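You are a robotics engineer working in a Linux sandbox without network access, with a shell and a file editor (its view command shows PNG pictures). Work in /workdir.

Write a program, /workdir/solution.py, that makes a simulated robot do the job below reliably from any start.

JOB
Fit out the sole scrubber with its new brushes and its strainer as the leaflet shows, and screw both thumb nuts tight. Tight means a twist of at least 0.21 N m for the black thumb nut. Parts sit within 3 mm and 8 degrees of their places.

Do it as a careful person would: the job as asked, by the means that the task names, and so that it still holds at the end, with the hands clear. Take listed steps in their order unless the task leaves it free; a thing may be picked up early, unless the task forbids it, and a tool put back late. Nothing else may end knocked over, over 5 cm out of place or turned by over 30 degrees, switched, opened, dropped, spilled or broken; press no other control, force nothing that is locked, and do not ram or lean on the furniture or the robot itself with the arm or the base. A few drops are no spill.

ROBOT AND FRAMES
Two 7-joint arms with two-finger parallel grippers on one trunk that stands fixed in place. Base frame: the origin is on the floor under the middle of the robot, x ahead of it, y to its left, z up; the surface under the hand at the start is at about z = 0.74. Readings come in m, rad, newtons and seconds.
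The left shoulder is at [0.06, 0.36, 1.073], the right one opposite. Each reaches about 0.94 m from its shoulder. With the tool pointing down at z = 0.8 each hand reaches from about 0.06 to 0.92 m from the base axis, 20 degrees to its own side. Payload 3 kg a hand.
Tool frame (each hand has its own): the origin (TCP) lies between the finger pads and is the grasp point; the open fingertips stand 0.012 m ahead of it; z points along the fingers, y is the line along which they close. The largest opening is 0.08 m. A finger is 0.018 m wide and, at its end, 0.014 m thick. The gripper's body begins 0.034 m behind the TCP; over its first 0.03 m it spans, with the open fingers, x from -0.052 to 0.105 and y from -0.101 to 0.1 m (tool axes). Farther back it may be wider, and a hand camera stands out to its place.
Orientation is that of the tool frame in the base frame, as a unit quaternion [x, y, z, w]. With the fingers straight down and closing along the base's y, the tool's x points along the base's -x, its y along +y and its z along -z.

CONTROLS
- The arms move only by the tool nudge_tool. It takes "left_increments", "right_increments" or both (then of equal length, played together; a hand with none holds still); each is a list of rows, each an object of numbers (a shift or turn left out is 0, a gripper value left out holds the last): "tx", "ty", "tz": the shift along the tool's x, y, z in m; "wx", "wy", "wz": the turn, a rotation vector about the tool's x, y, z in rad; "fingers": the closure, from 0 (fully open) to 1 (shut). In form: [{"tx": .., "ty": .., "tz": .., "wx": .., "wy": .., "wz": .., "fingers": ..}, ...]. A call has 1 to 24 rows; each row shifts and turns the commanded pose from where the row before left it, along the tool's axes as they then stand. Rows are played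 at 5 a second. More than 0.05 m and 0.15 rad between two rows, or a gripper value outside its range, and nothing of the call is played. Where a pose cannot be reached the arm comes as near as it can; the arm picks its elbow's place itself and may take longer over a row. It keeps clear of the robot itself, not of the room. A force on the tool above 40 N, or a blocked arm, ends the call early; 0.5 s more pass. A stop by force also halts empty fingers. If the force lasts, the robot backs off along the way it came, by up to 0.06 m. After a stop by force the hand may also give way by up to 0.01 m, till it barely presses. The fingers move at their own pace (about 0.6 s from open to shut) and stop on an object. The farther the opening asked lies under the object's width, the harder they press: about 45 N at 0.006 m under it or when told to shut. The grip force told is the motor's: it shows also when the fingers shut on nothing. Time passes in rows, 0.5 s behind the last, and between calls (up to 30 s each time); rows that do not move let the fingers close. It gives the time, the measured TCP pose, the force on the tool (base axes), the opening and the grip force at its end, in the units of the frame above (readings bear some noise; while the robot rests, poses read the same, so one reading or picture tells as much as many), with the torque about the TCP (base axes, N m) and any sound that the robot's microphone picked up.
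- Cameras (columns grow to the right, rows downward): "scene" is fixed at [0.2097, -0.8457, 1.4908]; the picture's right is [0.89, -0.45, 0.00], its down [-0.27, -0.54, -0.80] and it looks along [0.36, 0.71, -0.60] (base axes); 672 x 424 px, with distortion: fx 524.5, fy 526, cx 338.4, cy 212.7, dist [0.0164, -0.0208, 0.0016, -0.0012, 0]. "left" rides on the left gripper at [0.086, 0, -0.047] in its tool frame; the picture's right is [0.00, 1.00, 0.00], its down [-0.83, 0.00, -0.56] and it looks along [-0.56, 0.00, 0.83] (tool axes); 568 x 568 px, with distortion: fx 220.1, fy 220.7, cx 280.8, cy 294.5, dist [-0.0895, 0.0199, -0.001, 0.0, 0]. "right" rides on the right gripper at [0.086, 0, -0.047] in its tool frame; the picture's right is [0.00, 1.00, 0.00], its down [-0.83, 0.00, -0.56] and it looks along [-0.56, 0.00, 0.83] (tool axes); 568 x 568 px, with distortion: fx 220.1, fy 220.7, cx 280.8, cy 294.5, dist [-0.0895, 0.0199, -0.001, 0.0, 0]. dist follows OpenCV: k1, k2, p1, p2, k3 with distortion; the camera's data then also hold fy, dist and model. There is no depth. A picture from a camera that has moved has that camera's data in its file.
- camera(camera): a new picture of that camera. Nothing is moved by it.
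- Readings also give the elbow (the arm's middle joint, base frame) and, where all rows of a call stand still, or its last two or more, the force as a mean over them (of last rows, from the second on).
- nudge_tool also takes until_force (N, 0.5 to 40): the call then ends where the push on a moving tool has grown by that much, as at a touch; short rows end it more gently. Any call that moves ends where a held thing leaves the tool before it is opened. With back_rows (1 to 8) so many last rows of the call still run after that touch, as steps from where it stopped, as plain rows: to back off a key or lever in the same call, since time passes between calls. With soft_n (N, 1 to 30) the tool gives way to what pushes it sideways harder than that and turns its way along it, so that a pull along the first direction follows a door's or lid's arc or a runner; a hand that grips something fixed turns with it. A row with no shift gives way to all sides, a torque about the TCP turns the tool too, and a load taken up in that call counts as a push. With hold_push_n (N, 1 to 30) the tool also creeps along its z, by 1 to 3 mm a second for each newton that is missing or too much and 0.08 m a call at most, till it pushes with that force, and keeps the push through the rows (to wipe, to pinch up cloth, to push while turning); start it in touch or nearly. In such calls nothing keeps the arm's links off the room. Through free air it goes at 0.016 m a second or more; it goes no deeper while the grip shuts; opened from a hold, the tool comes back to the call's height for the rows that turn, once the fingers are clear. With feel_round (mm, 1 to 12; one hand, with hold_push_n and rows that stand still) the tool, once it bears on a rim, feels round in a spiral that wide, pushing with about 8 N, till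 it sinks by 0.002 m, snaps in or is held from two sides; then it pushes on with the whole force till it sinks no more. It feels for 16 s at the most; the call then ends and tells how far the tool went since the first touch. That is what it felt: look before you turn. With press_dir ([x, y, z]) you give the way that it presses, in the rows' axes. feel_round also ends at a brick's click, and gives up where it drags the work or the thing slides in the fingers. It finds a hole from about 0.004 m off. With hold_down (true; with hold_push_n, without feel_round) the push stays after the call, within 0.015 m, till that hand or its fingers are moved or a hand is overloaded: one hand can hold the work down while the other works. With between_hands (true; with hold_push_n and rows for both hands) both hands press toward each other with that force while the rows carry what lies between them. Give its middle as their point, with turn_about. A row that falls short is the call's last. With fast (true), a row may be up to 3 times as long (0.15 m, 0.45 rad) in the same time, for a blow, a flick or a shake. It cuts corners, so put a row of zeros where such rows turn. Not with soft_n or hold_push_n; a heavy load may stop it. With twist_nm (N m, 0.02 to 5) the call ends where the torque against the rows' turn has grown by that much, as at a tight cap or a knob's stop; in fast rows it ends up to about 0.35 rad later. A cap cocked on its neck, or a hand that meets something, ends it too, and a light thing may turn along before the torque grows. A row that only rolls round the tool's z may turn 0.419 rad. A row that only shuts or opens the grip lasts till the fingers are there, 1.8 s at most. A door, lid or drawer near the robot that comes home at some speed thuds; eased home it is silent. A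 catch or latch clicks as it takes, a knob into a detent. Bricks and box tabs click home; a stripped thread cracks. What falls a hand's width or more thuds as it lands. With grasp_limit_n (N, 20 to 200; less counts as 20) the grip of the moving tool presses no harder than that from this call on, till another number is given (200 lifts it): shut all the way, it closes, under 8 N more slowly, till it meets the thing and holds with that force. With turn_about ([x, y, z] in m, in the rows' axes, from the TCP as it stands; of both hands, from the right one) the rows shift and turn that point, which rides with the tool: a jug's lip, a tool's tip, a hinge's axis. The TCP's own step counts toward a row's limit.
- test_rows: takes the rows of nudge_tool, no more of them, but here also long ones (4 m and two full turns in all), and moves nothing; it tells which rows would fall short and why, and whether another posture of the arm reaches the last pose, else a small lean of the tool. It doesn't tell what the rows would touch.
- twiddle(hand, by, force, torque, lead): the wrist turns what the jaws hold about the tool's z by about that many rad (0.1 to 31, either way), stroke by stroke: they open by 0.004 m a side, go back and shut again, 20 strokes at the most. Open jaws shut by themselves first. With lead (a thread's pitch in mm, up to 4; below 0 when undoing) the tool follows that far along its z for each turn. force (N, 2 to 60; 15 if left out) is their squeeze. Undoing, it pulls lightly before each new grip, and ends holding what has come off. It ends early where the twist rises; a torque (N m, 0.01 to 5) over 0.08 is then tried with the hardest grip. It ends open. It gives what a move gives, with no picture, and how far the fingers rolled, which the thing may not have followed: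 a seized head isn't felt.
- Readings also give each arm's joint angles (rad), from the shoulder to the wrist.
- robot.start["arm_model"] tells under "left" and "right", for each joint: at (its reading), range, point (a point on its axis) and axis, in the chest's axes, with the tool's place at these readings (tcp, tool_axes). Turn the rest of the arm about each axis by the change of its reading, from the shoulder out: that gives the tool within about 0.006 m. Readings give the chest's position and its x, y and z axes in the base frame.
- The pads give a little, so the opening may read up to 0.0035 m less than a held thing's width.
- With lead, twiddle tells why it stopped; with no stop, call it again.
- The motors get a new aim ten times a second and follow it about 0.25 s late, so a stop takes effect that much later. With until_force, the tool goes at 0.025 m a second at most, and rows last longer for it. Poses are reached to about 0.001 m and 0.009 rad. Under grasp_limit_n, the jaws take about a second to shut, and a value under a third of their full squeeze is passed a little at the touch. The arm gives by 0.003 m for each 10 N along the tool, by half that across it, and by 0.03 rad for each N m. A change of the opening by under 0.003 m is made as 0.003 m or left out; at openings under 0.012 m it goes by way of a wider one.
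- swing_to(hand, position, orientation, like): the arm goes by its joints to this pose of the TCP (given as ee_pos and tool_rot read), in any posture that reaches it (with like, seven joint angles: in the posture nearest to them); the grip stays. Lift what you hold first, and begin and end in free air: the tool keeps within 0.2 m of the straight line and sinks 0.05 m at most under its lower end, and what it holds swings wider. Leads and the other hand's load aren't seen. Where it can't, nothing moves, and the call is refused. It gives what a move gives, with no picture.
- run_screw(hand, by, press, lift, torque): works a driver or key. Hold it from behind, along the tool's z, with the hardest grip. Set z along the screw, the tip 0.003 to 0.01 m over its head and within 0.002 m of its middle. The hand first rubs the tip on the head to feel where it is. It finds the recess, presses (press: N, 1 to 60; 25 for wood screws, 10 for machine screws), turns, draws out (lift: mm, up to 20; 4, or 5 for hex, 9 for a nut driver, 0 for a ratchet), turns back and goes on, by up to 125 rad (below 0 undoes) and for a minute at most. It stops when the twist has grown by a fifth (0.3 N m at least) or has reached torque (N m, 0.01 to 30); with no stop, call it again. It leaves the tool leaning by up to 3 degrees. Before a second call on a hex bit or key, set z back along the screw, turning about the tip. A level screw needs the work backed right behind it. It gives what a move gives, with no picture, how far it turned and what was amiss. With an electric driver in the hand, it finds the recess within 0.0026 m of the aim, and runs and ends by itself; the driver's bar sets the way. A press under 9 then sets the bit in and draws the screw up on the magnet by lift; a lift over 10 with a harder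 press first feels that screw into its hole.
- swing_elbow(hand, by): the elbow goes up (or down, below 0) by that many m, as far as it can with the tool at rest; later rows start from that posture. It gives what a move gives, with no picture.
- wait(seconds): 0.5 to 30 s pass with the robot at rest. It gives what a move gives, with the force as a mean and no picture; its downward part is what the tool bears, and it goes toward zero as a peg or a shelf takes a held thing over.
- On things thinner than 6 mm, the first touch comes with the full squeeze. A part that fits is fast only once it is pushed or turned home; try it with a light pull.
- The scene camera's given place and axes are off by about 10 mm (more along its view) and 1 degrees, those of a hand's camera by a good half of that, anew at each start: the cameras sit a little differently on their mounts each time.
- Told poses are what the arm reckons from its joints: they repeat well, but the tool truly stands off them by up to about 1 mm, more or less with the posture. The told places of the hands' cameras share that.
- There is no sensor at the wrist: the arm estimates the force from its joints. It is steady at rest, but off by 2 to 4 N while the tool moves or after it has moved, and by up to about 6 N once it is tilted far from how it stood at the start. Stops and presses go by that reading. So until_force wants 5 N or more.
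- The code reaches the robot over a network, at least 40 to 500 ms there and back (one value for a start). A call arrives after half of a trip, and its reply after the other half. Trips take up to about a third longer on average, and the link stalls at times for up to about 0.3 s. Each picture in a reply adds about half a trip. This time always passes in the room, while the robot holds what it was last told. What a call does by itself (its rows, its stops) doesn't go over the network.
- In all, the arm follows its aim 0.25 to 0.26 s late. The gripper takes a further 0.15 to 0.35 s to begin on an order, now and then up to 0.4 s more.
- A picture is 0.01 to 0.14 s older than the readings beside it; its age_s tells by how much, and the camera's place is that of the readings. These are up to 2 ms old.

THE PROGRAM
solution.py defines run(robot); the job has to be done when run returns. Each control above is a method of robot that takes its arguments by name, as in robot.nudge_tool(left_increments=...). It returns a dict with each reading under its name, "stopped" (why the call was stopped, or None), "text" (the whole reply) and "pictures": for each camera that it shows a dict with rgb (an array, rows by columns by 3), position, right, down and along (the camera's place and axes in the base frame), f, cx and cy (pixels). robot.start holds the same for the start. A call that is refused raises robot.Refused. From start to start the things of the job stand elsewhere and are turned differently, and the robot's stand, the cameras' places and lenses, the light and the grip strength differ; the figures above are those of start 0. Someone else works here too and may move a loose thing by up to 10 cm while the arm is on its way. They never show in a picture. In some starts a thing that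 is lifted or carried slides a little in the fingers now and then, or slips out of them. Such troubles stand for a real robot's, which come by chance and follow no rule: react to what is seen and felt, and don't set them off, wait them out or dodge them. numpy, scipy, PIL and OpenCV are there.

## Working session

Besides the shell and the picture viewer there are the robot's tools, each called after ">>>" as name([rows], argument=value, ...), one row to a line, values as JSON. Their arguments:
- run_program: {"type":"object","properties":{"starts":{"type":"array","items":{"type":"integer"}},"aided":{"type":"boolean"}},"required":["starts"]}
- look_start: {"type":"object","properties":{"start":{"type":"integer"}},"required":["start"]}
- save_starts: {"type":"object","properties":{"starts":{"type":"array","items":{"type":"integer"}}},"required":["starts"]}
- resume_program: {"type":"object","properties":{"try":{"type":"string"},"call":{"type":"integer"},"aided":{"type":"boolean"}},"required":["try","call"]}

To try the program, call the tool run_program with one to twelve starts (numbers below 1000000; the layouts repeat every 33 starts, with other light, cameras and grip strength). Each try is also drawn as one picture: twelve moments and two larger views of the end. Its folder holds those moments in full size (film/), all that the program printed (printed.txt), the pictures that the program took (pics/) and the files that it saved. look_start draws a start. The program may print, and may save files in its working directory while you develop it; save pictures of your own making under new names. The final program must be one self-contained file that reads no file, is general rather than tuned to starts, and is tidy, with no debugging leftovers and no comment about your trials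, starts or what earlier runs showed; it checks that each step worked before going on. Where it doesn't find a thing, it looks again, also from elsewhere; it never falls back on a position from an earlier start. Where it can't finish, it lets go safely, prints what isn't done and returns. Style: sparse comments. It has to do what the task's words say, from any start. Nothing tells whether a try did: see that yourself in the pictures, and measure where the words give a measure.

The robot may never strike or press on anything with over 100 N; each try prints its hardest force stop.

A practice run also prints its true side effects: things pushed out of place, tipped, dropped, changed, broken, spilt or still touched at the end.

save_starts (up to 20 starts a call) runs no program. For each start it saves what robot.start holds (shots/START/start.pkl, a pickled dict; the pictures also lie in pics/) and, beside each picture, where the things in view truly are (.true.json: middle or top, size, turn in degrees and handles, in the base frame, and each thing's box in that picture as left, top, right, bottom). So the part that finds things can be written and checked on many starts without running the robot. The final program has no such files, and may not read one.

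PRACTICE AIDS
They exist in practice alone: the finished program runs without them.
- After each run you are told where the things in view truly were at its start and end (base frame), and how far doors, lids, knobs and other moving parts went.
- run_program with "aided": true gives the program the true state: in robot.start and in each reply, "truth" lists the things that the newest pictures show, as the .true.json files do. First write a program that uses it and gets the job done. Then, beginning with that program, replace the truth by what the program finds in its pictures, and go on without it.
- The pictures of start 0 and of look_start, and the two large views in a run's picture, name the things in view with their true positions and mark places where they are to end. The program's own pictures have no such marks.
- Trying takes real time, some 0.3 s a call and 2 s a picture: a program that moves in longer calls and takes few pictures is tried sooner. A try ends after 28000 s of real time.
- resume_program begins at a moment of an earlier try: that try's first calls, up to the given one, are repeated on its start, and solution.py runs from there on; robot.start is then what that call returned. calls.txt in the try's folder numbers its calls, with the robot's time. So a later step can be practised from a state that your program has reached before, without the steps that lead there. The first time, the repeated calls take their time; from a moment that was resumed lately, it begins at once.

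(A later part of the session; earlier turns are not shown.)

>>> run_program(starts=[11,13,14,16,17,18], aided=true)

```text
start 11: the program ran to its end; ended at 3034 s after 1550 calls; force stops 0; side effects: none; picture: runs/027_start11/film.png
truly, at the start (base frame, m): splash disc middle [0.565, 0.183, 0.747], turned -176.0 degrees; black brush ring middle [0.56, 0.289, 0.75], turned -148.0 degrees; orange spacer middle [0.804, 0.238, 0.747], turned -63.0 degrees; blue brush ring middle [0.48, 0.126, 0.75], turned -172.0 degrees; orange spacer middle [0.795, 0.181, 0.747], turned -179.0 degrees; white brush ring middle [0.373, 0.245, 0.75], turned 77.0 degrees; clamp flange middle [0.4, 0.114, 0.746], turned 2.0 degrees; red strip brush middle [0.683, 0.23, 0.757], turned 172.0 degrees; splash disc middle [0.428, -0.065, 0.747], turned -42.0 degrees; black brush ring middle [0.788, -0.197, 0.75], turned -62.0 degrees; orange spacer middle [0.689, -0.229, 0.747], turned -80.0 degrees; blue brush ring middle [0.596, -0.44, 0.75], turned -163.0 degrees; orange spacer middle [0.403, -0.428, 0.747], turned -113.0 degrees; white brush ring middle [0.713, -0.317, 0.75], turned 156.0 degrees; clamp flange middle [0.483, -0.237, 0.746], turned -72.0 degrees; red strip brush middle [0.836, -0.311, 0.757], turned -27.0 degrees
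truly, at the end (base frame, m): splash disc middle [0.635, -0.132, 0.797], turned 171.0 degrees; black brush ring middle [0.635, 0.033, 0.814], turned -114.0 degrees; orange spacer middle [0.635, -0.131, 0.831], turned -76.0 degrees; blue brush ring middle [0.635, 0.033, 0.848], turned -173.0 degrees; orange spacer middle [0.635, 0.032, 0.831], turned 152.0 degrees; white brush ring middle [0.635, -0.132, 0.882], turned 44.0 degrees; clamp flange middle [0.635, 0.033, 0.897], turned 1.0 degrees; red strip brush middle [0.635, -0.025, 0.796], turned -89.0 degrees; splash disc middle [0.635, 0.032, 0.797], turned -43.0 degrees; black brush ring middle [0.635, -0.132, 0.814], turned -51.0 degrees; orange spacer middle [0.635, 0.033, 0.864], turned -161.0 degrees; blue brush ring middle [0.635, -0.132, 0.848], turned -43.0 degrees; white brush ring middle [0.635, 0.032, 0.881], turned 166.0 degrees; clamp flange middle [0.635, -0.131, 0.898], turned 73.0 degrees; red strip brush middle [0.635, -0.074, 0.796], turned -90.0 degrees; drain strainer middle [0.557, -0.049, 0.794], turned -29.0 degrees
Stopped: a thumb nut could not be fitted: the hands cannot get at it. Not fitted: thumb nut

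start 13: the program ran to its end; ended at 3159 s after 1530 calls; force stops 0; side effects: none; picture: runs/027_start13/film.png
truly, at the start (base frame, m): splash disc middle [0.389, 0.096, 0.747], turned -148.0 degrees; black brush ring middle [0.583, 0.184, 0.75], turned -55.0 degrees; orange spacer middle [0.533, 0.34, 0.747], turned -177.0 degrees; blue brush ring middle [0.711, 0.27, 0.75], turned -89.0 degrees; orange spacer middle [0.668, 0.439, 0.747], turned -136.0 degrees; white brush ring middle [0.439, 0.322, 0.75], turned -57.0 degrees; clamp flange middle [0.674, 0.145, 0.746], turned 178.0 degrees; red strip brush middle [0.776, -0.005, 0.757], turned 20.0 degrees; splash disc middle [0.759, -0.413, 0.747], turned 113.0 degrees; black brush ring middle [0.588, -0.302, 0.75], turned 110.0 degrees; orange spacer middle [0.679, -0.311, 0.747], turned -79.0 degrees; blue brush ring middle [0.449, -0.032, 0.75], turned 117.0 degrees; orange spacer middle [0.84, -0.104, 0.747], turned -138.0 degrees; white brush ring middle [0.627, -0.528, 0.75], turned 60.0 degrees; clamp flange middle [0.447, -0.203, 0.746], turned 148.0 degrees; red strip brush middle [0.746, -0.192, 0.757], turned 170.0 degrees
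truly, at the end (base frame, m): splash disc middle [0.635, 0.033, 0.797], turned -151.0 degrees; black brush ring middle [0.635, 0.032, 0.814], turned -159.0 degrees; blue brush ring middle [0.635, 0.032, 0.848], turned -103.0 degrees; white brush ring middle [0.635, 0.033, 0.882], turned -67.0 degrees; clamp flange middle [0.635, 0.032, 0.898], turned -113.0 degrees; red strip brush middle [0.635, -0.024, 0.796], turned 90.0 degrees; splash disc middle [0.635, -0.132, 0.797], turned 122.0 degrees; black brush ring middle [0.635, -0.132, 0.814], turned 120.0 degrees; orange spacer middle [0.635, -0.132, 0.831], turned -69.0 degrees; blue brush ring middle [0.635, -0.132, 0.848], turned 116.0 degrees; orange spacer middle [0.635, -0.132, 0.865], turned -118.0 degrees; white brush ring middle [0.635, -0.132, 0.882], turned 70.0 degrees; clamp flange middle [0.635, -0.132, 0.898], turned -144.0 degrees; red strip brush middle [0.634, -0.074, 0.796], turned 90.0 degrees; drain strainer middle [0.556, -0.05, 0.794], turned -80.0 degrees; black thumb nut middle [0.635, 0.032, 0.914], turned -127.0 degrees

start 14: the program ran to its end; ended at 462 s after 234 calls; force stops 0; side effects: none; picture: runs/027_start14/film.png
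truly, at the start (base frame, m): splash disc middle [0.407, 0.464, 0.747], turned 107.0 degrees; black brush ring middle [0.664, 0.607, 0.75], turned 17.0 degrees; orange spacer middle [0.629, 0.393, 0.747], turned -34.0 degrees; blue brush ring middle [0.812, 0.545, 0.75], turned -9.0 degrees; orange spacer middle [0.677, 0.519, 0.747], turned 22.0 degrees; white brush ring middle [0.769, 0.252, 0.75], turned -41.0 degrees; clamp flange middle [0.505, 0.35, 0.746], turned -154.0 degrees; red strip brush middle [0.724, 0.375, 0.757], turned 175.0 degrees; splash disc middle [0.731, 0.159, 0.747], turned 4.0 degrees; black brush ring middle [0.846, -0.135, 0.75], turned 144.0 degrees; orange spacer middle [0.795, -0.247, 0.747], turned 93.0 degrees; blue brush ring middle [0.535, -0.171, 0.75], turned -147.0 degrees; orange spacer middle [0.733, -0.28, 0.747], turned 57.0 degrees; white brush ring middle [0.401, -0.014, 0.75], turned 159.0 degrees; clamp flange middle [0.652, -0.131, 0.746], turned 57.0 degrees; red strip brush middle [0.772, -0.013, 0.757], turned 23.0 degrees
truly, at the end (base frame, m): splash disc middle [0.407, 0.464, 0.747], turned 107.0 degrees; black brush ring middle [0.664, 0.607, 0.75], turned 17.0 degrees; orange spacer middle [0.629, 0.393, 0.747], turned -34.0 degrees; blue brush ring middle [0.812, 0.545, 0.75], turned -9.0 degrees; orange spacer middle [0.677, 0.519, 0.747], turned 22.0 degrees; white brush ring middle [0.769, 0.252, 0.75], turned -41.0 degrees; clamp flange middle [0.505, 0.35, 0.746], turned -154.0 degrees; red strip brush middle [0.724, 0.375, 0.757], turned 175.0 degrees; black brush ring middle [0.846, -0.135, 0.75], turned 144.0 degrees; orange spacer middle [0.795, -0.247, 0.747], turned 93.0 degrees; blue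 brush ring middle [0.535, -0.171, 0.75], turned -147.0 degrees; orange spacer middle [0.733, -0.28, 0.747], turned 57.0 degrees; white brush ring middle [0.401, -0.014, 0.75], turned 159.0 degrees; clamp flange middle [0.652, -0.131, 0.746], turned 57.0 degrees; red strip brush middle [0.772, -0.013, 0.757], turned 23.0 degrees; black thumb nut middle [0.572, 0.452, 0.75], turned -46.0 degrees
Stopped: a strainer could not be fitted: none is to be seen. Not fitted: strainer, red strip brush, red strip brush, splash disc, splash disc, black ring, black ring, spacer, spacer, blue ring, blue ring, spacer, spacer, white ring, white ring, clamp flange, clamp flange, thumb nut, thumb nut

start 16: the program ran to its end; ended at 2210 s after 1205 calls; force stops 0; side effects: scrubber nut1 on the floor; picture: runs/027_start16/film.png
truly, at the start (base frame, m): splash disc middle [0.608, 0.411, 0.747], turned 17.0 degrees; black brush ring middle [0.491, 0.354, 0.75], turned -80.0 degrees; orange spacer middle [0.741, 0.133, 0.747], turned 160.0 degrees; blue brush ring middle [0.728, 0.23, 0.75], turned -100.0 degrees; orange spacer middle [0.914, 0.305, 0.747], turned -2.0 degrees; white brush ring middle [0.41, -0.026, 0.75], turned -67.0 degrees; clamp flange middle [0.372, 0.198, 0.746], turned -48.0 degrees; red strip brush middle [0.598, 0.234, 0.757], turned -106.0 degrees; splash disc middle [0.787, -0.315, 0.747], turned -163.0 degrees; black brush ring middle [0.59, -0.198, 0.75], turned 78.0 degrees; orange spacer middle [0.664, -0.432, 0.747], turned 176.0 degrees; blue brush ring middle [0.405, -0.405, 0.75], turned -122.0 degrees; orange spacer middle [0.373, -0.137, 0.747], turned 119.0 degrees; white brush ring middle [0.584, -0.423,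 0.75], turned 107.0 degrees; clamp flange middle [0.509, -0.294, 0.746], turned -52.0 degrees; red strip brush middle [0.782, -0.14, 0.757], turned -33.0 degrees
truly, at the end (base frame, m): splash disc middle [0.635, 0.082, 0.797], turned 9.0 degrees; black brush ring middle [0.635, 0.082, 0.814], turned -92.0 degrees; blue brush ring middle [0.635, 0.082, 0.848], turned -119.0 degrees; orange spacer middle [0.635, -0.081, 0.864], turned 7.0 degrees; white brush ring middle [0.635, 0.082, 0.882], turned -61.0 degrees; clamp flange middle [0.635, -0.082, 0.897], turned -63.0 degrees; red strip brush middle [0.635, 0.025, 0.796], turned 91.0 degrees; splash disc middle [0.635, -0.082, 0.797], turned 136.0 degrees; black brush ring middle [0.634, -0.082, 0.814], turned 18.0 degrees; orange spacer middle [0.635, 0.082, 0.831], turned -172.0 degrees; blue brush ring middle [0.635, -0.081, 0.848], turned -132.0 degrees; orange spacer middle [0.635, -0.082, 0.831], turned 118.0 degrees; white brush ring middle [0.635, -0.082, 0.881], turned 117.0 degrees; clamp flange middle [0.635, 0.082, 0.898], turned -42.0 degrees; red strip brush middle [0.634, -0.025, 0.796], turned -90.0 degrees; drain strainer middle [0.557, 0.001, 0.794], turned -165.0 degrees
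Stopped: a thumb nut could not be fitted: none is to be seen. Not fitted: thumb nut

start 17: the program ran to its end; ended at 1422 s after 787 calls; force stops 0; side effects: none; picture: runs/027_start17/film.png
truly, at the start (base frame, m): splash disc middle [0.473, 0.023, 0.747], turned -156.0 degrees; black brush ring middle [0.859, 0.389, 0.75], turned -29.0 degrees; orange spacer middle [0.737, 0.366, 0.747], turned -20.0 degrees; blue brush ring middle [0.77, 0.256, 0.75], turned -53.0 degrees; orange spacer middle [0.51, 0.317, 0.747], turned -159.0 degrees; white brush ring middle [0.615, 0.39, 0.75], turned 98.0 degrees; clamp flange middle [0.377, 0.377, 0.746], turned 169.0 degrees; red strip brush middle [0.758, 0.086, 0.757], turned -41.0 degrees; splash disc middle [0.476, -0.071, 0.747], turned -12.0 degrees; black brush ring middle [0.779, -0.187, 0.75], turned 61.0 degrees; orange spacer middle [0.711, -0.205, 0.747], turned 30.0 degrees; blue brush ring middle [0.596, -0.149, 0.75], turned -57.0 degrees; orange spacer middle [0.39, -0.282, 0.747], turned -59.0 degrees; white brush ring middle [0.651, -0.355, 0.75], turned -17.0 degrees; clamp flange middle [0.447, -0.211, 0.746], turned -31.0 degrees; red strip brush middle [0.759, -0.042, 0.757], turned -77.0 degrees
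truly, at the end (base frame, m): 
Stopped: a splash disc could not be fitted: the fingers did not close on it. Not fitted: splash disc, black ring, black ring, spacer, spacer, blue ring, blue ring, spacer, spacer, white ring, white ring, clamp flange, clamp flange, thumb nut, thumb nut

start 18: the program ran to its end; ended at 536 s after 330 calls; force stops 0; side effects: none; picture: runs/027_start18/film.png
truly, at the start (base frame, m): splash disc middle [0.496, -0.088, 0.747], turned 64.0 degrees; black brush ring middle [0.512, 0.499, 0.75], turned -16.0 degrees; orange spacer middle [0.832, 0.3, 0.747], turned 73.0 degrees; blue brush ring middle [0.583, 0.343, 0.75], turned -135.0 degrees; orange spacer middle [0.742, 0.096, 0.747], turned -104.0 degrees; white brush ring middle [0.769, 0.011, 0.75], turned -53.0 degrees; clamp flange middle [0.823, 0.522, 0.746], turned 157.0 degrees; red strip brush middle [0.416, 0.184, 0.757], turned 153.0 degrees; splash disc middle [0.356, -0.169, 0.747], turned 55.0 degrees; black brush ring middle [0.783, -0.433, 0.75], turned 77.0 degrees; orange spacer middle [0.472, -0.173, 0.747], turned 90.0 degrees; blue brush ring middle [0.59, -0.212, 0.75], turned 107.0 degrees; orange spacer middle [0.724, -0.11, 0.747], turned 97.0 degrees; white brush ring middle [0.689, -0.236, 0.75], turned -159.0 degrees; clamp flange middle [0.54, -0.466, 0.746], turned 87.0 degrees; red strip brush middle [0.814, -0.275, 0.757], turned 74.0 degrees
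truly, at the end (base frame, m): splash disc middle [0.496, -0.088, 0.747], turned 64.0 degrees; black brush ring middle [0.512, 0.499, 0.75], turned -16.0 degrees; orange spacer middle [0.832, 0.3, 0.747], turned 73.0 degrees; blue brush ring middle [0.583, 0.343, 0.75], turned -135.0 degrees; orange spacer middle [0.742, 0.096, 0.747], turned -104.0 degrees; white brush ring middle [0.769, 0.011, 0.75], turned -53.0 degrees; clamp flange middle [0.823, 0.522, 0.746], turned 157.0 degrees; red strip brush middle [0.248, 0.282, 0.757], turned 127.0 degrees; splash disc middle [0.356, -0.169, 0.747], turned 55.0 degrees; black brush ring middle [0.783, -0.433, 0.75], turned 77.0 degrees; orange spacer middle [0.472, -0.173, 0.747], turned 90.0 degrees; blue brush ring middle [0.59, -0.212, 0.75], turned 107.0 degrees; orange spacer middle [0.724, -0.11, 0.747], turned 97.0 degrees; white brush ring middle [0.689, -0.236, 0.75], turned -159.0 degrees; clamp flange middle [0.54, -0.466, 0.746], turned 87.0 degrees; red strip brush middle [0.634, 0.025, 0.796], turned 90.0 degrees
Stopped: a red strip brush could not be fitted: none is to be seen. Not fitted: red strip brush, splash disc, splash disc, black ring, black ring, spacer, spacer, blue ring, blue ring, spacer, spacer, white ring, white ring, clamp flange, clamp flange, thumb nut, thumb nut
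```

```bash
cd /workdir; python ev.py 027
```

```text
== runs/027_start11 Stopped: a thumb nut could not be fitted: the hands cannot get at it. Not fitted: thumb nut
77 strainer r1 (0.81,-0.07) y30 t-10>-10 r0 thud TIPPED i i i i i i S19/19 
176 red strip brush l1 (0.69,0.27) y82 t10>10 r0 thud TIPPED i []0:.41,94:.25,94:.33,180:.51 S18/18 
264 red strip brush l12 (0.60,0.29) y41 t10>-70 r0 STAGE SHORT [0.561, 0.45, 0.942, -0.011, -1.215, 0.005] [0.561, 0.45, 0.866,; TRAVEL the arm fell short [0.559, 0.45, 0.939, 0.015, -1.203, -0.008] ; MISHAP the hand did not get there; []0:.40,94:.23,94:.33,180:.49 S17/17 
330 red strip brush l13 (0.60,0.29) y41 t30>-55 r16 STAGE 
346 red strip brush l10 (0.57,0.45) y-14 t35>-45 r0 STAGE i S17/17 
461 splash disc r0 (0.56,0.18) y30 t0>0 r0 SHORT [0.567, 0.182, 0.853, 0.516, 0.004, -0.009] [0.565, 0.184, 0.857; 
489 black ring l0 (0.52,0.32) y0 t0>0 r0 TIPPED [180]0:.39,89:.25 i S14/14 
602 spacer l0 (0.80,0.18) y20 t0>0 r0 thud TIPPED i i i i S12/12 
725 blue ring r0 (0.60,-0.44) y0 t0>0 r0 thud TIPPED i i i [180]0:.46,89:.25 S10/10 
927 white ring r0 (0.37,0.25) y20 t0>0 r0 thud TIPPED i i i S5/5 
1008 clamp flange r0 (0.48,-0.24) y0 t0>0 r0 thud TIPPED i i i [180]0:.25,89:.20,180:.45 S4/4 
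1099 clamp flange r101 (0.64,-0.22) y70 t-35>70 r8 STAGE gap-2.8 STOP stopped in row 1 (right hand): the held thing left the tool; the ; TRAVEL stopped in row 1 (right hand): the held thing left the tool; th; MISHAP it slipped from the fingers; i i [180]0:.21,89:.20,180:.40 i S3/3 
1164 clamp flange r101 (0.63,-0.24) y70 t-35>70 r8 STAGE gap-40.0 MISHAP the fingers did not close on it; [180]0:.25,89:.17,180:.47 S3/3 
1221 clamp flange r102 (0.62,-0.23) y80 t-35>70 r8 STAGE gap-2.8 STOP stopped in row 5 (right hand): the held thing left the tool; the ; TRAVEL stopped in row 5 (right hand): the held thing left the tool; th; MISHAP it slipped from the fingers; i i i S3/3 
1306 thumb nut l0 (0.70,0.34) y0 t0>0 r0 thud TIPPED i i i S2/2 
1398 thumb nut l1 (0.63,0.15) y-80 t0>0 r0 thud TIPPED i [90]0:.21,89:.37,180:.19 S1/1 MISHAP the hands cannot get at it; []0:.24,89:.37,180:.19 S1/1 MISHAP the hands cannot get at it; []0:.22,89:.36,180:.19 i S1/1 MISHAP the hands cannot get at it;
== runs/027_start13 
77 strainer l2 (0.88,0.23) y-20 t-20>-20 r0 thud TIPPED i i i i i S19/19 
194 red strip brush l19 (0.76,0.03) y-70 t-15>-15 r0 thud TIPPED [94]0:.28,94:.31,94:.48,180:.26 S17/17 
252 red strip brush l10 (0.77,0.02) y-34 t-5>70 r-8 STAGE SHORT [0.444, -0.295, 0.98, -2.724, 1.091, -0.016] [0.405, -0.331, 0.8; TRAVEL the arm fell short [0.424, -0.211, 1.024, -2.257, 0.936, 0.01] ; MISHAP the hand did not get there; [94]0:.28,94:.31,94:.48,180:.27 S17/17 
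317 red strip brush l10 (0.77,0.02) y-36 t-5>70 r-8 STAGE gap-33.6 MISHAP the fingers did not close on it; [94]0:.28,94:.36,94:.56,180:.27 S17/17 
373 red strip brush l7 (0.79,0.08) y-38 t-23>63 r-8 STAGE 
390 red strip brush l14 (0.78,0.51) y-163 t-15>67 r0 STAGE SHORT [0.735, 0.514, 0.979, -0.268, 0.537, 0.01] [0.766, 0.534, 0.814,; i S17/17 
482 splash disc r0 (0.76,-0.41) y0 t0>0 r0 thud TIPPED i i S16/16 
621 black ring r0 (0.58,0.18) y30 t0>0 r0 thud TIPPED [180]0:.44,89:.23 S13/13 
727 spacer l0 (0.53,0.34) y0 t0>0 r0 TIPPED i i i S11/11 
827 blue ring l0 (0.71,0.27) y0 t0>0 r0 thud TIPPED i i i i S10/10 
1047 clamp flange r0 (0.45,-0.20) y10 t0>0 r0 thud TIPPED [180]0:.23,89:.16,180:.43 i i i S4/4 
1137 clamp flange l101 (0.45,-0.12) y-10 t-35>70 r-8 STAGE gap-3.3 MISHAP the fingers did not close on it; i i [180]0:.24,89:.18,180:.43 S3/3 
1198 clamp flange l101 (0.45,-0.12) y-10 t-35>70 r-8 STAGE gap-3.0 MISHAP the fingers did not close on it; [180]0:.21,89:.17,180:.40 i S3/3 
1256 clamp flange l101 (0.45,-0.12) y-10 t-35>70 r-8 STAGE gap-2.7 i i i S3/3 
1369 thumb nut l0 (0.73,0.10) y-10 t10>10 r0 STAGE 
1385 thumb nut l0 (0.77,0.12) y0 t0>0 r0 thud TIPPED []0:.34,89:.40,180:.20 S1/1 
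1442 thumb nut l7 (0.76,0.20) y-84 t-30>50 r0 STAGE i S1/1
== runs/027_start14 Stopped: a strainer could not be fitted: none is to be seen. Not fitted: strainer, red strip brush, red strip brush, splash disc, splash disc, black ring, black ring, spacer, spacer, blue ring, blue ring, spacer, spacer, white ring, white ring, clamp flange, clamp flange, thumb nut, thumb nut
77 strainer l0 (0.46,0.11) y-10 t0>0 r0 thud thud TIPPED i i i S18/19 MISHAP none is to be seen; i i i i S18/19 MISHAP none is to be seen; i i i S18/19 MISHAP none is to be seen;
== runs/027_start16 Stopped: a thumb nut could not be fitted: none is to be seen. Not fitted: thumb nut
77 strainer r3 (0.81,-0.00) y40 t-10>-10 r0 thud TIPPED i i i i i i S19/19 
176 red strip brush l1 (0.63,0.23) y-16 t10>10 r0 thud TIPPED [94]0:.26,94:.19,94:.49,180:.21 i S18/18 
264 red strip brush l5 (0.46,0.20) y-9 t-23>63 r0 STAGE 
280 red strip brush l9 (0.59,0.28) y-96 t-30>60 r0 STAGE i i S17/17 
350 red strip brush l13 (0.62,0.28) y20 t10>10 r0 TIPPED i S17/17 
433 splash disc r0 (0.79,-0.32) y0 t0>0 r0 thud TIPPED i i S16/16 
521 splash disc r0 (0.79,-0.17) y0 t0>0 r0 thud TIPPED i S15/15 
628 black ring r0 (0.59,-0.20) y60 t0>0 r0 thud TIPPED [8]0:.28,89:.14 S13/13 
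787 blue ring r0 (0.41,-0.40) y20 t-5>-5 r0 peck 
890 white ring l0 (0.41,-0.03) y-10 t0>0 r0 thud TIPPED [180]0:.42,89:.32 i i S5/5 
1023 thumb nut r0 (0.48,-0.16) y0 t0>0 r0 thud thud TIPPED i i i S1/2 
1084 thumb nut l0 (0.86,0.29) y-10 t-10>-10 r0 STAGE 
1101 thumb nut l0 (0.77,0.30) y0 t0>0 r0 MISHAP none is to be seen; i i S0/1 MISHAP none is to be seen; S0/1 MISHAP none is to be seen;
== runs/027_start17 Stopped: a splash disc could not be fitted: the fingers did not close on it. Not fitted: splash disc, black ring, black ring, spacer, spacer, blue ring, blue ring, spacer, spacer, white ring, white ring, clamp flange, clamp flange, thumb nut, thumb nut
77 strainer l0 (0.61,0.31) y-50 t-5>-5 r0 thud TIPPED i i i i i S19/19 
200 red strip brush r17 (0.73,-0.05) y13 t-20>-20 r0 thud TIPPED i S17/17 
280 splash disc r0 (0.48,-0.07) y10 t0>0 r0 thud TIPPED i i S16/16 
369 splash disc l0 (0.47,0.02) y-10 t-5>-5 r0 thud TIPPED [180]0:.24,180:.55 S15/15 
430 splash disc l92 (0.44,-0.03) y-10 t-35>70 r0 STAGE gap-3.5 MISHAP the fingers did not close on it; [180]0:.26,180:.50 S15/15 
486 splash disc l92 (0.44,-0.02) y-10 t-35>70 r0 STAGE gap-3.5 MISHAP the fingers did not close on it; [180]0:.27,180:.57 S15/15 
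544 splash disc l92 (0.44,-0.02) y-10 t-35>70 r0 STAGE gap-3.5 MISHAP the fingers did not close on it; [180]0:.26,180:.57 S15/15 
600 splash disc l92 (0.44,-0.02) y-10 t-35>70 r0 STAGE gap-3.5 MISHAP the fingers did not close on it; []0:.25,180:.57 S15/15 
658 splash disc l92 (0.44,-0.02) y-10 t-35>70 r0 STAGE gap-56.0 MISHAP the fingers did not close on it; [180]0:.27,180:.57 S15/15 
714 splash disc l92 (0.39,-0.10) y-10 t-35>70 r0 STAGE gap-3.5 MISHAP the fingers did not close on it; [180]0:.27,180:.60 S15/15 
773 splash disc l92 (0.39,-0.10) y-10 t-35>70 r0 STAGE gap-3.5 MISHAP the fingers did not close on it;
== runs/027_start18 Stopped: a red strip brush could not be fitted: none is to be seen. Not fitted: red strip brush, splash disc, splash disc, black ring, black ring, spacer, spacer, blue ring, blue ring, spacer, spacer, white ring, white ring, clamp flange, clamp flange, thumb nut, thumb nut
77 strainer r0 (0.80,-0.11) y20 t-5>-5 r0 thud TIPPED i i i i i i S19/19 
175 red strip brush r1 (0.43,0.21) y63 t10>10 r0 thud TIPPED i S17/18 
232 red strip brush r2 (0.78,-0.27) y-16 t-20>-20 r0 MISHAP none is to be seen; S16/17 MISHAP none is to be seen; S16/17 MISHAP none is to be seen;
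```

```bash
cd /workdir && wc -l src/*.py && cat src/d_job.py
```

```text
  385 src/a_base.py
  325 src/b_parts.py
  144 src/c_plan.py
   33 src/collect.py
  444 src/d_job.py
   40 src/dbg.py
   22 src/exp1.py
 1393 total


# ---------------------------------------------------------------- the job

Place = namedtuple("Place", "kind x y z")
Plan = namedtuple("Plan", "cost arm part pick put place laid", defaults=(None, None))
CALIBRATION_POSES = ((-0.04, 0.05, 0.0, -0.3), (0.03, 0.07, 0.9, 0.15), (0.03, 0.05, 0.0, 0.4),
                     (0.0, 0.02, -1.3, 0.1), (-0.03, 0.03, -2.6, 0.0))
SURVEY_SPOTS = ((0.45, 0.13), (0.62, 0.13), (0.78, 0.15), (0.78, 0.43), (0.62, 0.45), (0.45, 0.43))
PECKS = 1.2 * MM * np.array(sorted(product(range(-3, 4), (-1, 0, 1), [0]), key=lambda p: p[0] ** 2 + 2 * p[1] ** 2))
THREAD_LENGTH, THREAD_TURN, PITCH = 0.007, 39.0, 1.25
TIGHT = 0.3
TRIES = 8


def steps():
    """The leaflet's steps, each a list of places on the body."""
    yield [Place(STRAINER, *DRAIN, -POCKET_DEPTH)]
    yield [Place(STRIP, *slot, -POCKET_DEPTH) for slot in SLOTS]
    z = 0.0
    for kind in STACK:
        yield [Place(kind, *spindle, z) for spindle in SPINDLES]
        z += kind.height


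def part_at(place, body):
    return Part(place.kind, Frame(*body.to_world(place[1:]), body.yaw))


def release_opening(kind):
    return kind.width + (0.006 if kind is STRIP else 0.012)


def depths(place):
    """Heights over the seat: where the part can first touch, under which it is in, and where it is let go."""
    if place.z < 0:
        return -place.z, 0.005, -0.002
    tip = SPINDLE_HEIGHT - place.z
    if place.kind is NUT:
        return tip, THREAD_LENGTH + 0.0033, THREAD_LENGTH - 0.004
    return tip, SHAFT_HEIGHT - 0.008 - place.z, max(tip - 0.029 - place.kind.grip_height, 0)


class Job:
    def __init__(self, robot):
        self.robot = robot
        self.arms = [Arm(robot, name) for name in ("left", "right")]
        self.leaflet, self.loose, self.fitted, self.upset = None, [], [], set()

    @property
    def open_places(self):
        return [place for places in steps() for place in places if place not in self.fitted]

    # ------------------------------------------------------------ getting about

    @staticmethod
    def deck(arm):
        return Solid(0, -BODY_HEIGHT, 0, BODY_HALF, arm.body)

    def fixtures(self, arm, place=None):
        """The leaflet and the scrubber, deck first, but for the spindle of that place."""
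        spindles = [s for s in SPINDLES if place is None or s != place[1:3]]
        things = [self.deck(arm), foot(arm.body)]
        things += [Solid(0.006, 0, SPINDLE_HEIGHT, frame=Frame(*arm.body.to_world([*s, 0]), 0)) for s in spindles]
        things += [part_at(p, arm.body).hull for p in self.fitted if p.z < 0 or p[1:3] in spindles]
        return things + [self.leaflet] * (self.leaflet is not None)

    def obstacles(self, arm, but=None):
        return self.fixtures(arm) + [part.hull for part in self.loose if part is not but]

    def route(self, arm, goal):
        """Waypoints up, across and down to the goal."""
        tall = [thing for thing in self.fixtures(arm) if thing.highest > arm.table + 0.1]
        for extra in (0.0, 0.03, 0.06, 0.09):
            ends = [at_height(pose, max(pose[2], arm.table + TRAVEL_HEIGHT + extra)) for pose in (arm.pose, goal)]
            path = np.array([within_reach(arm, pose) for pose in np.linspace(*ends, 25)])
            if (clearances(arm, path, OPEN, tall).min() > 0.02
                    and (self.leaflet is None or self.leaflet.distance(path[:, :3]).min() > 0.1)):
                break
        return [*(ends if np.allclose(path, np.linspace(*ends, 25)) else path[::6]), goal]

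    def unwind(self, arm):
#D        log('  unwind', arm.read('joint angles'))
        arm.move(*self.route(arm, arm.home))
        arm.swing_home()

    def travel(self, arm, goal, opening=None):
        """Returns why the arm stopped early, or None."""
        stopped = arm.move(*self.route(arm, goal), opening=opening)
        if stopped == FELL_SHORT:
#D            log('  SHORT', arm.pose, goal, [l for l in arm.reply['text'].splitlines() if 'short' in l])
            self.unwind(arm)
            stopped = arm.move(*self.route(arm, goal), opening=opening)
#D        if stopped: log('  TRAVEL', stopped, arm.pose, goal)
        return stopped

    def park(self, arm):
        pose = np.array([0.48, arm.side * 0.62, TABLE_Z + 0.3, 0, 0, 0])
        if np.abs(arm.pose - pose).max() > 0.03:
            self.travel(arm, pose)

    def use(self, arm):
        self.park(self.arms[self.arms[0] is arm])
        if (np.abs(arm.read("joint angles")[[2, 4]]) > [1.0, 1.8]).any():
            self.unwind(arm)

    # ------------------------------------------------------------ looking round

    def find_body(self):
        body = rough_body([View(self.robot.start["pictures"][arm.name], arm.mount) for arm in self.arms])
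        for arm in self.arms:
            arm.body = body or Frame(0, 0, TABLE_Z + BODY_HEIGHT, 0)
        for arm, x in product(self.arms, (0.5, 0.65)):
            if body is None:
                self.use(arm)
                self.travel(arm, np.array([x, arm.side * 0.1, TABLE_Z + 0.34, 0, 0, 0]))
                body = rough_body([arm.look()])
        if body is None:
            raise Trouble("the scrubber's body is not to be seen")
        for arm in self.arms:
            arm.body = body

    def calibrate(self, arm):
        """Find the camera's mount and the body from views of the deck and one light touch on it."""
        self.use(arm)
        views = []
        for height in (0.195, 0.24):
            for x, y, yaw, tilt in CALIBRATION_POSES:
                pose = np.r_[arm.body.to_world([x, arm.side * y, height]), arm.side * yaw, tilt, 0]
                self.travel(arm, within_reach(arm, pose), OPEN)
                views.append(arm.look())
            _, body, good = calibrate(views, arm.body)
            if good:
                break
        else:
            raise Trouble(f"the {arm.name} camera does not make out the deck's edges")
        pose = np.r_[body.to_world([-0.045, arm.side * 0.07, 0.024]), 0, 0, 0]
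        self.travel(arm, pose, opening=0.02)
        touched = arm.move(raised(pose, -0.024), step=0.002, until_force=5)
        arm.rest()
        deck_z = arm.measured()[2] - 0.012 if touched else None
        arm.mount, arm.body, _ = calibrate(views, body, deck_z)
#D        log('cal', arm.name, arm.mount * 1000, arm.body.origin, round(arm.body.yaw, 4), bool(touched))

    def survey(self, shift=0.0):
        """Find the loose parts afresh, and the leaflet if it is not yet known."""
        views = []
        for arm in sorted(self.arms, key=lambda arm: abs(arm.pose[1])):
            self.use(arm)
            for x, y in SURVEY_SPOTS:
                pose = np.array([x - abs(shift), arm.side * (y + shift), arm.table + 0.25, 8 * shift, 0, 0])
                self.travel(arm, within_reach(arm, pose), OPEN)
                views.append(arm.look())
#D                note('sv', views[-1])
        self.leaflet = self.leaflet or find_leaflet(views, arm.body)
        if self.leaflet is None:
            raise Trouble("the leaflet's stand is not to be seen")
        kinds = [place.kind for place in self.open_places]
        upset = [kind for kind in self.upset if kind in kinds]
        self.loose = find_parts(views, kinds, upset, self.loose, self.deck(arm), self.leaflet)
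        fits = [self.inspect(part) for part in self.loose if part.kind in upset]
        self.loose = ([part for part in self.loose if part.kind not in upset]
                      + share_out(fits, [kind for kind in kinds if kind in upset]))
#D        log('survey', len(self.loose), 'of', len(kinds), *[(p.kind.name, int(np.degrees(np.arccos(p.frame.lie[2, 2])))) for p in self.loose if not p.upright]); note('survey', job=self)

    def inspect(self, part):
        """Look closely and from two sides at a part that may have fallen: (score, the part as it lies)."""
        poses = np.array([(*part.middle + LOOK_HEIGHT * UP, yaw, tilt, 0) for yaw in YAWS for tilt in TILTS[::4]])
        costs, arm = min(((pose_costs(arm, poses, OPEN, self.obstacles(arm)), arm) for arm in self.arms),
                         key=lambda option: option[0].min())
        views = []
        while len(views) < 2 and np.isfinite(costs.min()):
            pose = poses[costs.argmin()]
            self.use(arm)
            self.travel(arm, pose, OPEN)
            views.append(arm.look())
#D            note('insp', views[-1], part=part, body=arm.body)
            costs[np.cos(poses[:, 3] - pose[3]) > 0.3] = np.inf
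#D        r = locate_fallen(part, views, [self.deck(arm)]); log(' inspect', part.kind.name, part.spot[:2] * 1000, len(views), *['%d:%.2f' % (np.degrees(np.arccos(p.frame.lie[2, 2])), s) for s, p in DEBUG['fits']], 'true', [t.get('tilt') for t in DEBUG.get('truth') or [] if np.hypot(*(r[1].spot - t['centre'])[:2]) < 0.015]); return r
        return locate_fallen(part, views, [self.deck(arm)])

    # ------------------------------------------------------------ planning

    def pick_options(self, arm, part, grasps):
        poses = grip_poses(part, grasps)
        return poses, pose_costs(arm, poses, part.width + 0.012, self.obstacles(arm, part), part.hull)

    def put_options(self, arm, place, grasps):
        poses = raised(grip_poses(part_at(place, arm.body), grasps), depths(place)[2])
        deck, *others = self.fixtures(arm, place)
        return poses, pose_costs(arm, poses, release_opening(place.kind), others, deck)

    def direct_plan(self, part, place):
        """The best way to bring an upright part to its place in one grip."""
        grasps, plans = exact_grasps(part.kind), []
        for arm in self.arms:
            picks, pick_costs = self.pick_options(arm, part, grasps)
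            puts, put_costs = self.put_options(arm, place, grasps)
            costs = pick_costs.min(1) + put_costs.min(1) + (0 if part.upright else np.inf)
            k = costs.argmin()
            plans.append(Plan(costs[k], arm, part, picks[k, pick_costs[k].argmin()], puts[k, put_costs[k].argmin()],
                              place))
        return min(plans, key=lambda plan: plan.cost)

    def staging_plan(self, part):
        """The best way to lay a part down, as upright as may be, where it can then be taken well; or None."""
        options, grasps = [], rough_grasps(part)
        for arm in self.arms:
            picks, costs = self.pick_options(arm, part, grasps)
            costs += (grasps[:, :1] / grasps[:, 0].max()) ** 2
            good = np.isfinite(costs) & (costs <= np.sort(costs, 1)[:, 2:3])
            for pick, cost in zip(picks[good], costs[good]):
                extra, put = setting_down(part, pick)
                options.append(Plan(cost + extra, arm, part, pick, put))
        best = {}
        for plan in sorted(options, key=lambda plan: plan.cost):
            best.setdefault((plan.arm, round(2 * plan.put[4])), plan)
        return next(filter(None, map(self.at_free_spot, best.values())), None)

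    def at_free_spot(self, plan):
        arm, part = plan.arm, plan.part
        place = next(place for place in self.open_places if place.kind is part.kind)
        obstacles = self.obstacles(arm, part)
        spots = np.array(list(product(np.arange(0.38, 0.77, 0.03), np.arange(-0.54, 0.55, 0.03), [arm.table])))
        room = np.min([obstacle.distance(spots) for obstacle in obstacles], 0) - part.kind.radius
        way = np.linalg.norm(spots - part.middle, axis=1)
        for spot in spots[np.argsort(way - 20 * np.minimum(room, 0.06))][:80]:
            puts = np.c_[spot + turn(2, YAWS) @ plan.put[:3], YAWS, np.tile(plan.put[4:], (len(YAWS), 1))]
            costs = pose_costs(arm, puts, part.width + 0.012, obstacles) - 8 * plan.put[4] ** 2
            put = puts[costs.argmin()]
            laid = resting(part.kind, spot, put[3])
            if costs.min() < 25 and self.direct_plan(laid, place).cost < 20:
                if part.needs_upending:
                    x, y, _ = tool_axes(put) @ (part.frame.axes[:, 2] @ tool_axes(plan.pick))
                    laid = resting(part.kind, spot, np.arctan2(y, x), ON_END)
                return plan._replace(put=put, laid=laid)
        return None

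    def choose(self, places):
        parts = [part for part in self.loose if part.kind is places[0].kind]
        if not parts:
            raise Mishap("none is to be seen")
        plans = {(part, place): self.direct_plan(part, place) for part in parts for place in places}
        count = min(len(parts), len(places))
        pairings = [[plans[pair] for pair in zip(some, others)]
                    for some in permutations(parts, count) for others in combinations(places, count)]
        pairing = min(pairings, key=lambda pairing: sum(min(plan.cost, 100) for plan in pairing))
        plan = min(pairing, key=lambda plan: plan.cost)
        if plan.cost > 20:
            plan = min([plan, *filter(None, map(self.staging_plan, parts))],
                       key=lambda plan: plan.cost + 15 * (plan.place is None))
        if np.isinf(plan.cost):
            plan = self.clearing_plan(plan.part)
        return plan

    def clearing_plan(self, part):
        """A way to move one of the neighbours that keep the hands from the part."""
        poses, opening = grip_poses(part, rough_grasps(part)).reshape(-1, 6), part.width + 0.012
        others = [other for other in self.loose if other is not part]
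        for arm in self.arms:
            costs = pose_costs(arm, poses, opening, self.fixtures(arm), part.hull)
            room = clearances(arm, poses[[costs.argmin()]], opening, [other.hull for other in others])[0]
            if np.isfinite(costs.min()):
                for plan in filter(None, map(self.staging_plan, compress(others, room < 0.004))):
                    return plan
        raise Mishap("the hands cannot get at it")

    # ------------------------------------------------------------ handling

    def take(self, plan):
        """Look at the part closely and grip it. Returns where its origin then is in the tool's frame."""
        arm, part, opening = plan.arm, plan.part, plan.part.width + 0.012
        self.use(arm)
        if self.travel(arm, raised(plan.pick, LOOK_HEIGHT), OPEN):
            raise Mishap("the hand did not get there")
        view = arm.look()
        score, seen = locate(part, [view], [self.deck(arm)], 0.008)
#D        note('pick', view, part=seen); log(' look %.2f' % score, (seen.frame.origin - part.frame.origin)[:2] * 1000, 'q', arm.read('joint angles').round(1), 'w %.0f' % wrist_error(arm))
        if score < LEAST_SCORE:
            raise Mishap("it is no longer where it was")
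        pose = np.r_[seen.frame.to_world(part.frame.to_local(plan.pick[:3])), plan.pick[3:]]
        pose[3] += seen.frame.yaw - part.frame.yaw
        arm.move(raised(pose, LOOK_HEIGHT - 0.01), opening=opening)
        if arm.move(pose, step=0.005, until_force=8) and arm.pose[2] > pose[2] + (0.003 if plan.place else 0.007):
#D            log(' DESCENT', (arm.pose - pose) * 1000, arm.read('contact_force')); note('blocked', arm.look())
            raise Mishap("something is in the hand's way")
        arm.fingers(0)
#D        note('grip', arm.look(), part=seen, gap=arm.gap, pose=arm.measured()); log(' gap %.1f' % ((arm.gap - part.width) * 1000), (arm.measured() - pose)[:3] * 1000, arm.read('grasp_force'))
        if abs(arm.gap - part.width) > 0.003:
            arm.fingers(opening)
            raise Mishap("the fingers did not close on it")
        grip = arm.measured()
        return (seen.frame.origin - grip[:3]) @ tool_axes(grip) * [1, 0, 1]

    def carry(self, arm, goal):
        stopped = arm.move(raised(arm.pose, 0.03), step=0.015) or self.travel(arm, goal)
        if not arm.holding:
#D            note('lost', arm.look())
            raise Mishap("it slipped from the fingers")
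        if stopped:
            raise Mishap("the hand did not get there")

    def lay_down(self, arm, pose):
        if np.linalg.norm(arm.pose[:3] - pose[:3]) > 0.04:
            self.travel(arm, raised(pose, 0.04))
        if arm.holding:
            arm.move(pose, step=0.004, until_force=6)
#D            log(' laid', (arm.measured() - pose) * 1000); note('laid', arm.look())
            arm.fingers(arm.gap + 0.016)

    def insert(self, arm, place, seated):
        """Lower the part into its place; where it meets a rim, try a little to the side."""
        first, inside, last = depths(place)
        arm.move(raised(seated, first + 0.015))
        height = seated[2] + first + 0.006
        for peck in PECKS:
            aim = seated + np.r_[turn(2, seated[3]) @ peck, 0, 0, 0]
            arm.settle(at_height(aim, height))
            stopped = arm.move(raised(aim, last), step=0.004, until_force=8)
            arm.rest()
#D            log(' in', (peck[:2] * 1000).round(1), bool(stopped), (arm.measured() - seated)[:3] * 1000, round(inside * 1000), arm.read('contact_force'))
#D            if not peck.any(): note('in', arm.look())
            if not arm.holding:
                raise Mishap("it slipped from the fingers")
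            if arm.measured()[2] < seated[2] + inside:
                return
            height = arm.pose[2] + 0.004
            arm.move(at_height(arm.pose, height), step=0.01)
        raise Mishap("it does not go into its place")

    def twiddle(self, arm, by):
        """Returns how far the fingers rolled and whether the twist asked for was reached."""
        arm.reply = self.robot.twiddle(hand=arm.name, by=by, force=30, torque=TIGHT * (1 if by > 0 else 3),
                                       lead=np.sign(by) * PITCH)
        arm.pose = arm.measured()
#D        log(' twiddle', arm.reply['stopped'], arm.reply['fingers rolled'], arm.pose[:3], arm.gap)
        return arm.reply["fingers rolled"], "torque" in (arm.reply["stopped"] or "")

    def screw(self, arm):
        """Run the nut down till it is tight twice over; one that binds early or never is taken off again."""
        rolled, tight = 0.0, 0
        for _ in range(8):
            more, reached = self.twiddle(arm, 20)
            rolled, tight = rolled + more, tight + 1 if reached else 0
            if tight == 2 or rolled > 2 * THREAD_TURN:
                break
        if tight == 2 and rolled > 0.8 * THREAD_TURN:
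            return
        for _ in range(4):
            if not arm.holding:
                self.twiddle(arm, -20)
        raise Mishap("it does not run down its thread")

    def is_seated(self, arm, place, view):
        """Whether the part shows at its seat, and better there than anywhere above it."""
        seat = part_at(place, refit_body(view, arm.body))
        screens = [self.deck(arm)] if place.z < 0 else []
        above = [] if place.z < 0 else np.arange(0.009, depths(place)[0] + 0.003, 0.004)
        score, *others = (search(Part(seat.kind, seat.frame.moved(z * UP)), [view], screens, 0.002, 0.0007)[0]
                          for z in (0, *above))
#D        note('done', view, place=place, body=arm.body); log(' seated %.2f %.2f' % (score, max([0, *others])))
        return score > max([0.18, *others])

    def put(self, plan, held):
        arm, place = plan.arm, plan.place
        over = within_reach(arm, at_height(plan.put, arm.table + TRAVEL_HEIGHT))
        self.carry(arm, over)
        view = arm.look()
        body = refit_body(view, arm.body)
#D        note('over', view, gap=arm.gap, body=body); log(' body', (body.origin - arm.body.origin)[:2] * 1000, round(body.yaw - arm.body.yaw, 4), 'q', arm.read('joint angles').round(1), 'w %.0f' % wrist_error(arm))
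        seated = plan.put + [0, 0, 0, body.yaw - arm.body.yaw, 0, 0]
        seated[:3] = body.to_world(place[1:]) - tool_axes(seated) @ held
        self.insert(arm, place, seated)
        if place.kind is NUT:
            self.screw(arm)
        arm.fingers(release_opening(place.kind))
        arm.move(at_height(arm.pose, over[2] - 0.03))
        for yaw in (over[3], 0.0, -1.2 * arm.side):
            self.travel(arm, within_reach(arm, np.r_[over[:3], yaw, over[4:] * (yaw == over[3])]), OPEN)
            if self.is_seated(arm, place, arm.look()):
                return
#D        log(' NOT SEATED'); return
        raise Trouble(f"a {place.kind.name} is not down in its place")

    def carry_out(self, plan):
        arm = plan.arm
        try:
            held = self.take(plan)
            if plan.place:
                self.put(plan, held)
                self.fitted.append(plan.place)
            else:
                self.carry(arm, raised(plan.put, 0.04))
                self.lay_down(arm, plan.put)
                self.loose.append(plan.laid)
            self.loose.remove(plan.part)
        finally:
            if arm.holding:
                self.lay_down(arm, plan.pick)
            if arm.pose[2] < arm.table + LOOK_HEIGHT:
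                arm.move(raised(arm.pose, LOOK_HEIGHT))

    def fit(self, places):
        kind, mishaps = places[0].kind, []
        for _ in range(3 * TRIES):
            try:
                plan = self.choose([place for place in places if place not in self.fitted])
#D                log(kind.name, plan.arm.name, '%.1f' % plan.cost, plan.pick, plan.put, 'Place' if plan.place else 'STAGE')
                self.carry_out(plan)
                if all(place in self.fitted for place in places):
                    return
                if not plan.part.upright and not plan.part.needs_upending:
                    self.survey()
            except Mishap as mishap:
#D                log(' MISHAP', mishap)
#D                if len(mishaps) > 1 and all('cannot get' in str(m) or 'none is' in str(m) for m in mishaps[-2:] + [mishap]): mishaps = [mishap] * TRIES
                mishaps.append(mishap)
                if len(mishaps) > TRIES:
                    raise Trouble(f"a {kind.name} could not be fitted: {mishap}") from None
                self.upset.add(kind)
                self.survey(0.03 * (len(mishaps) % 3 - 1))
        raise Trouble(f"a {kind.name} could not be set upright")

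    def work(self):
        self.find_body()
        for arm in self.arms:
            self.calibrate(arm)
        self.survey()
        for places in steps():
            self.fit(places)


def run(robot):
#D    robot = Spy(robot)
    job = Job(robot)
    try:
        job.work()
    except Trouble as trouble:
        print(f"Stopped: {trouble}. Not fitted:", ", ".join(place.kind.name for place in job.open_places))
#D    except Exception:
#D        import traceback; print(traceback.format_exc()[-600:])
    for arm in job.arms:
        job.park(arm)
#D    robot.finish()
```

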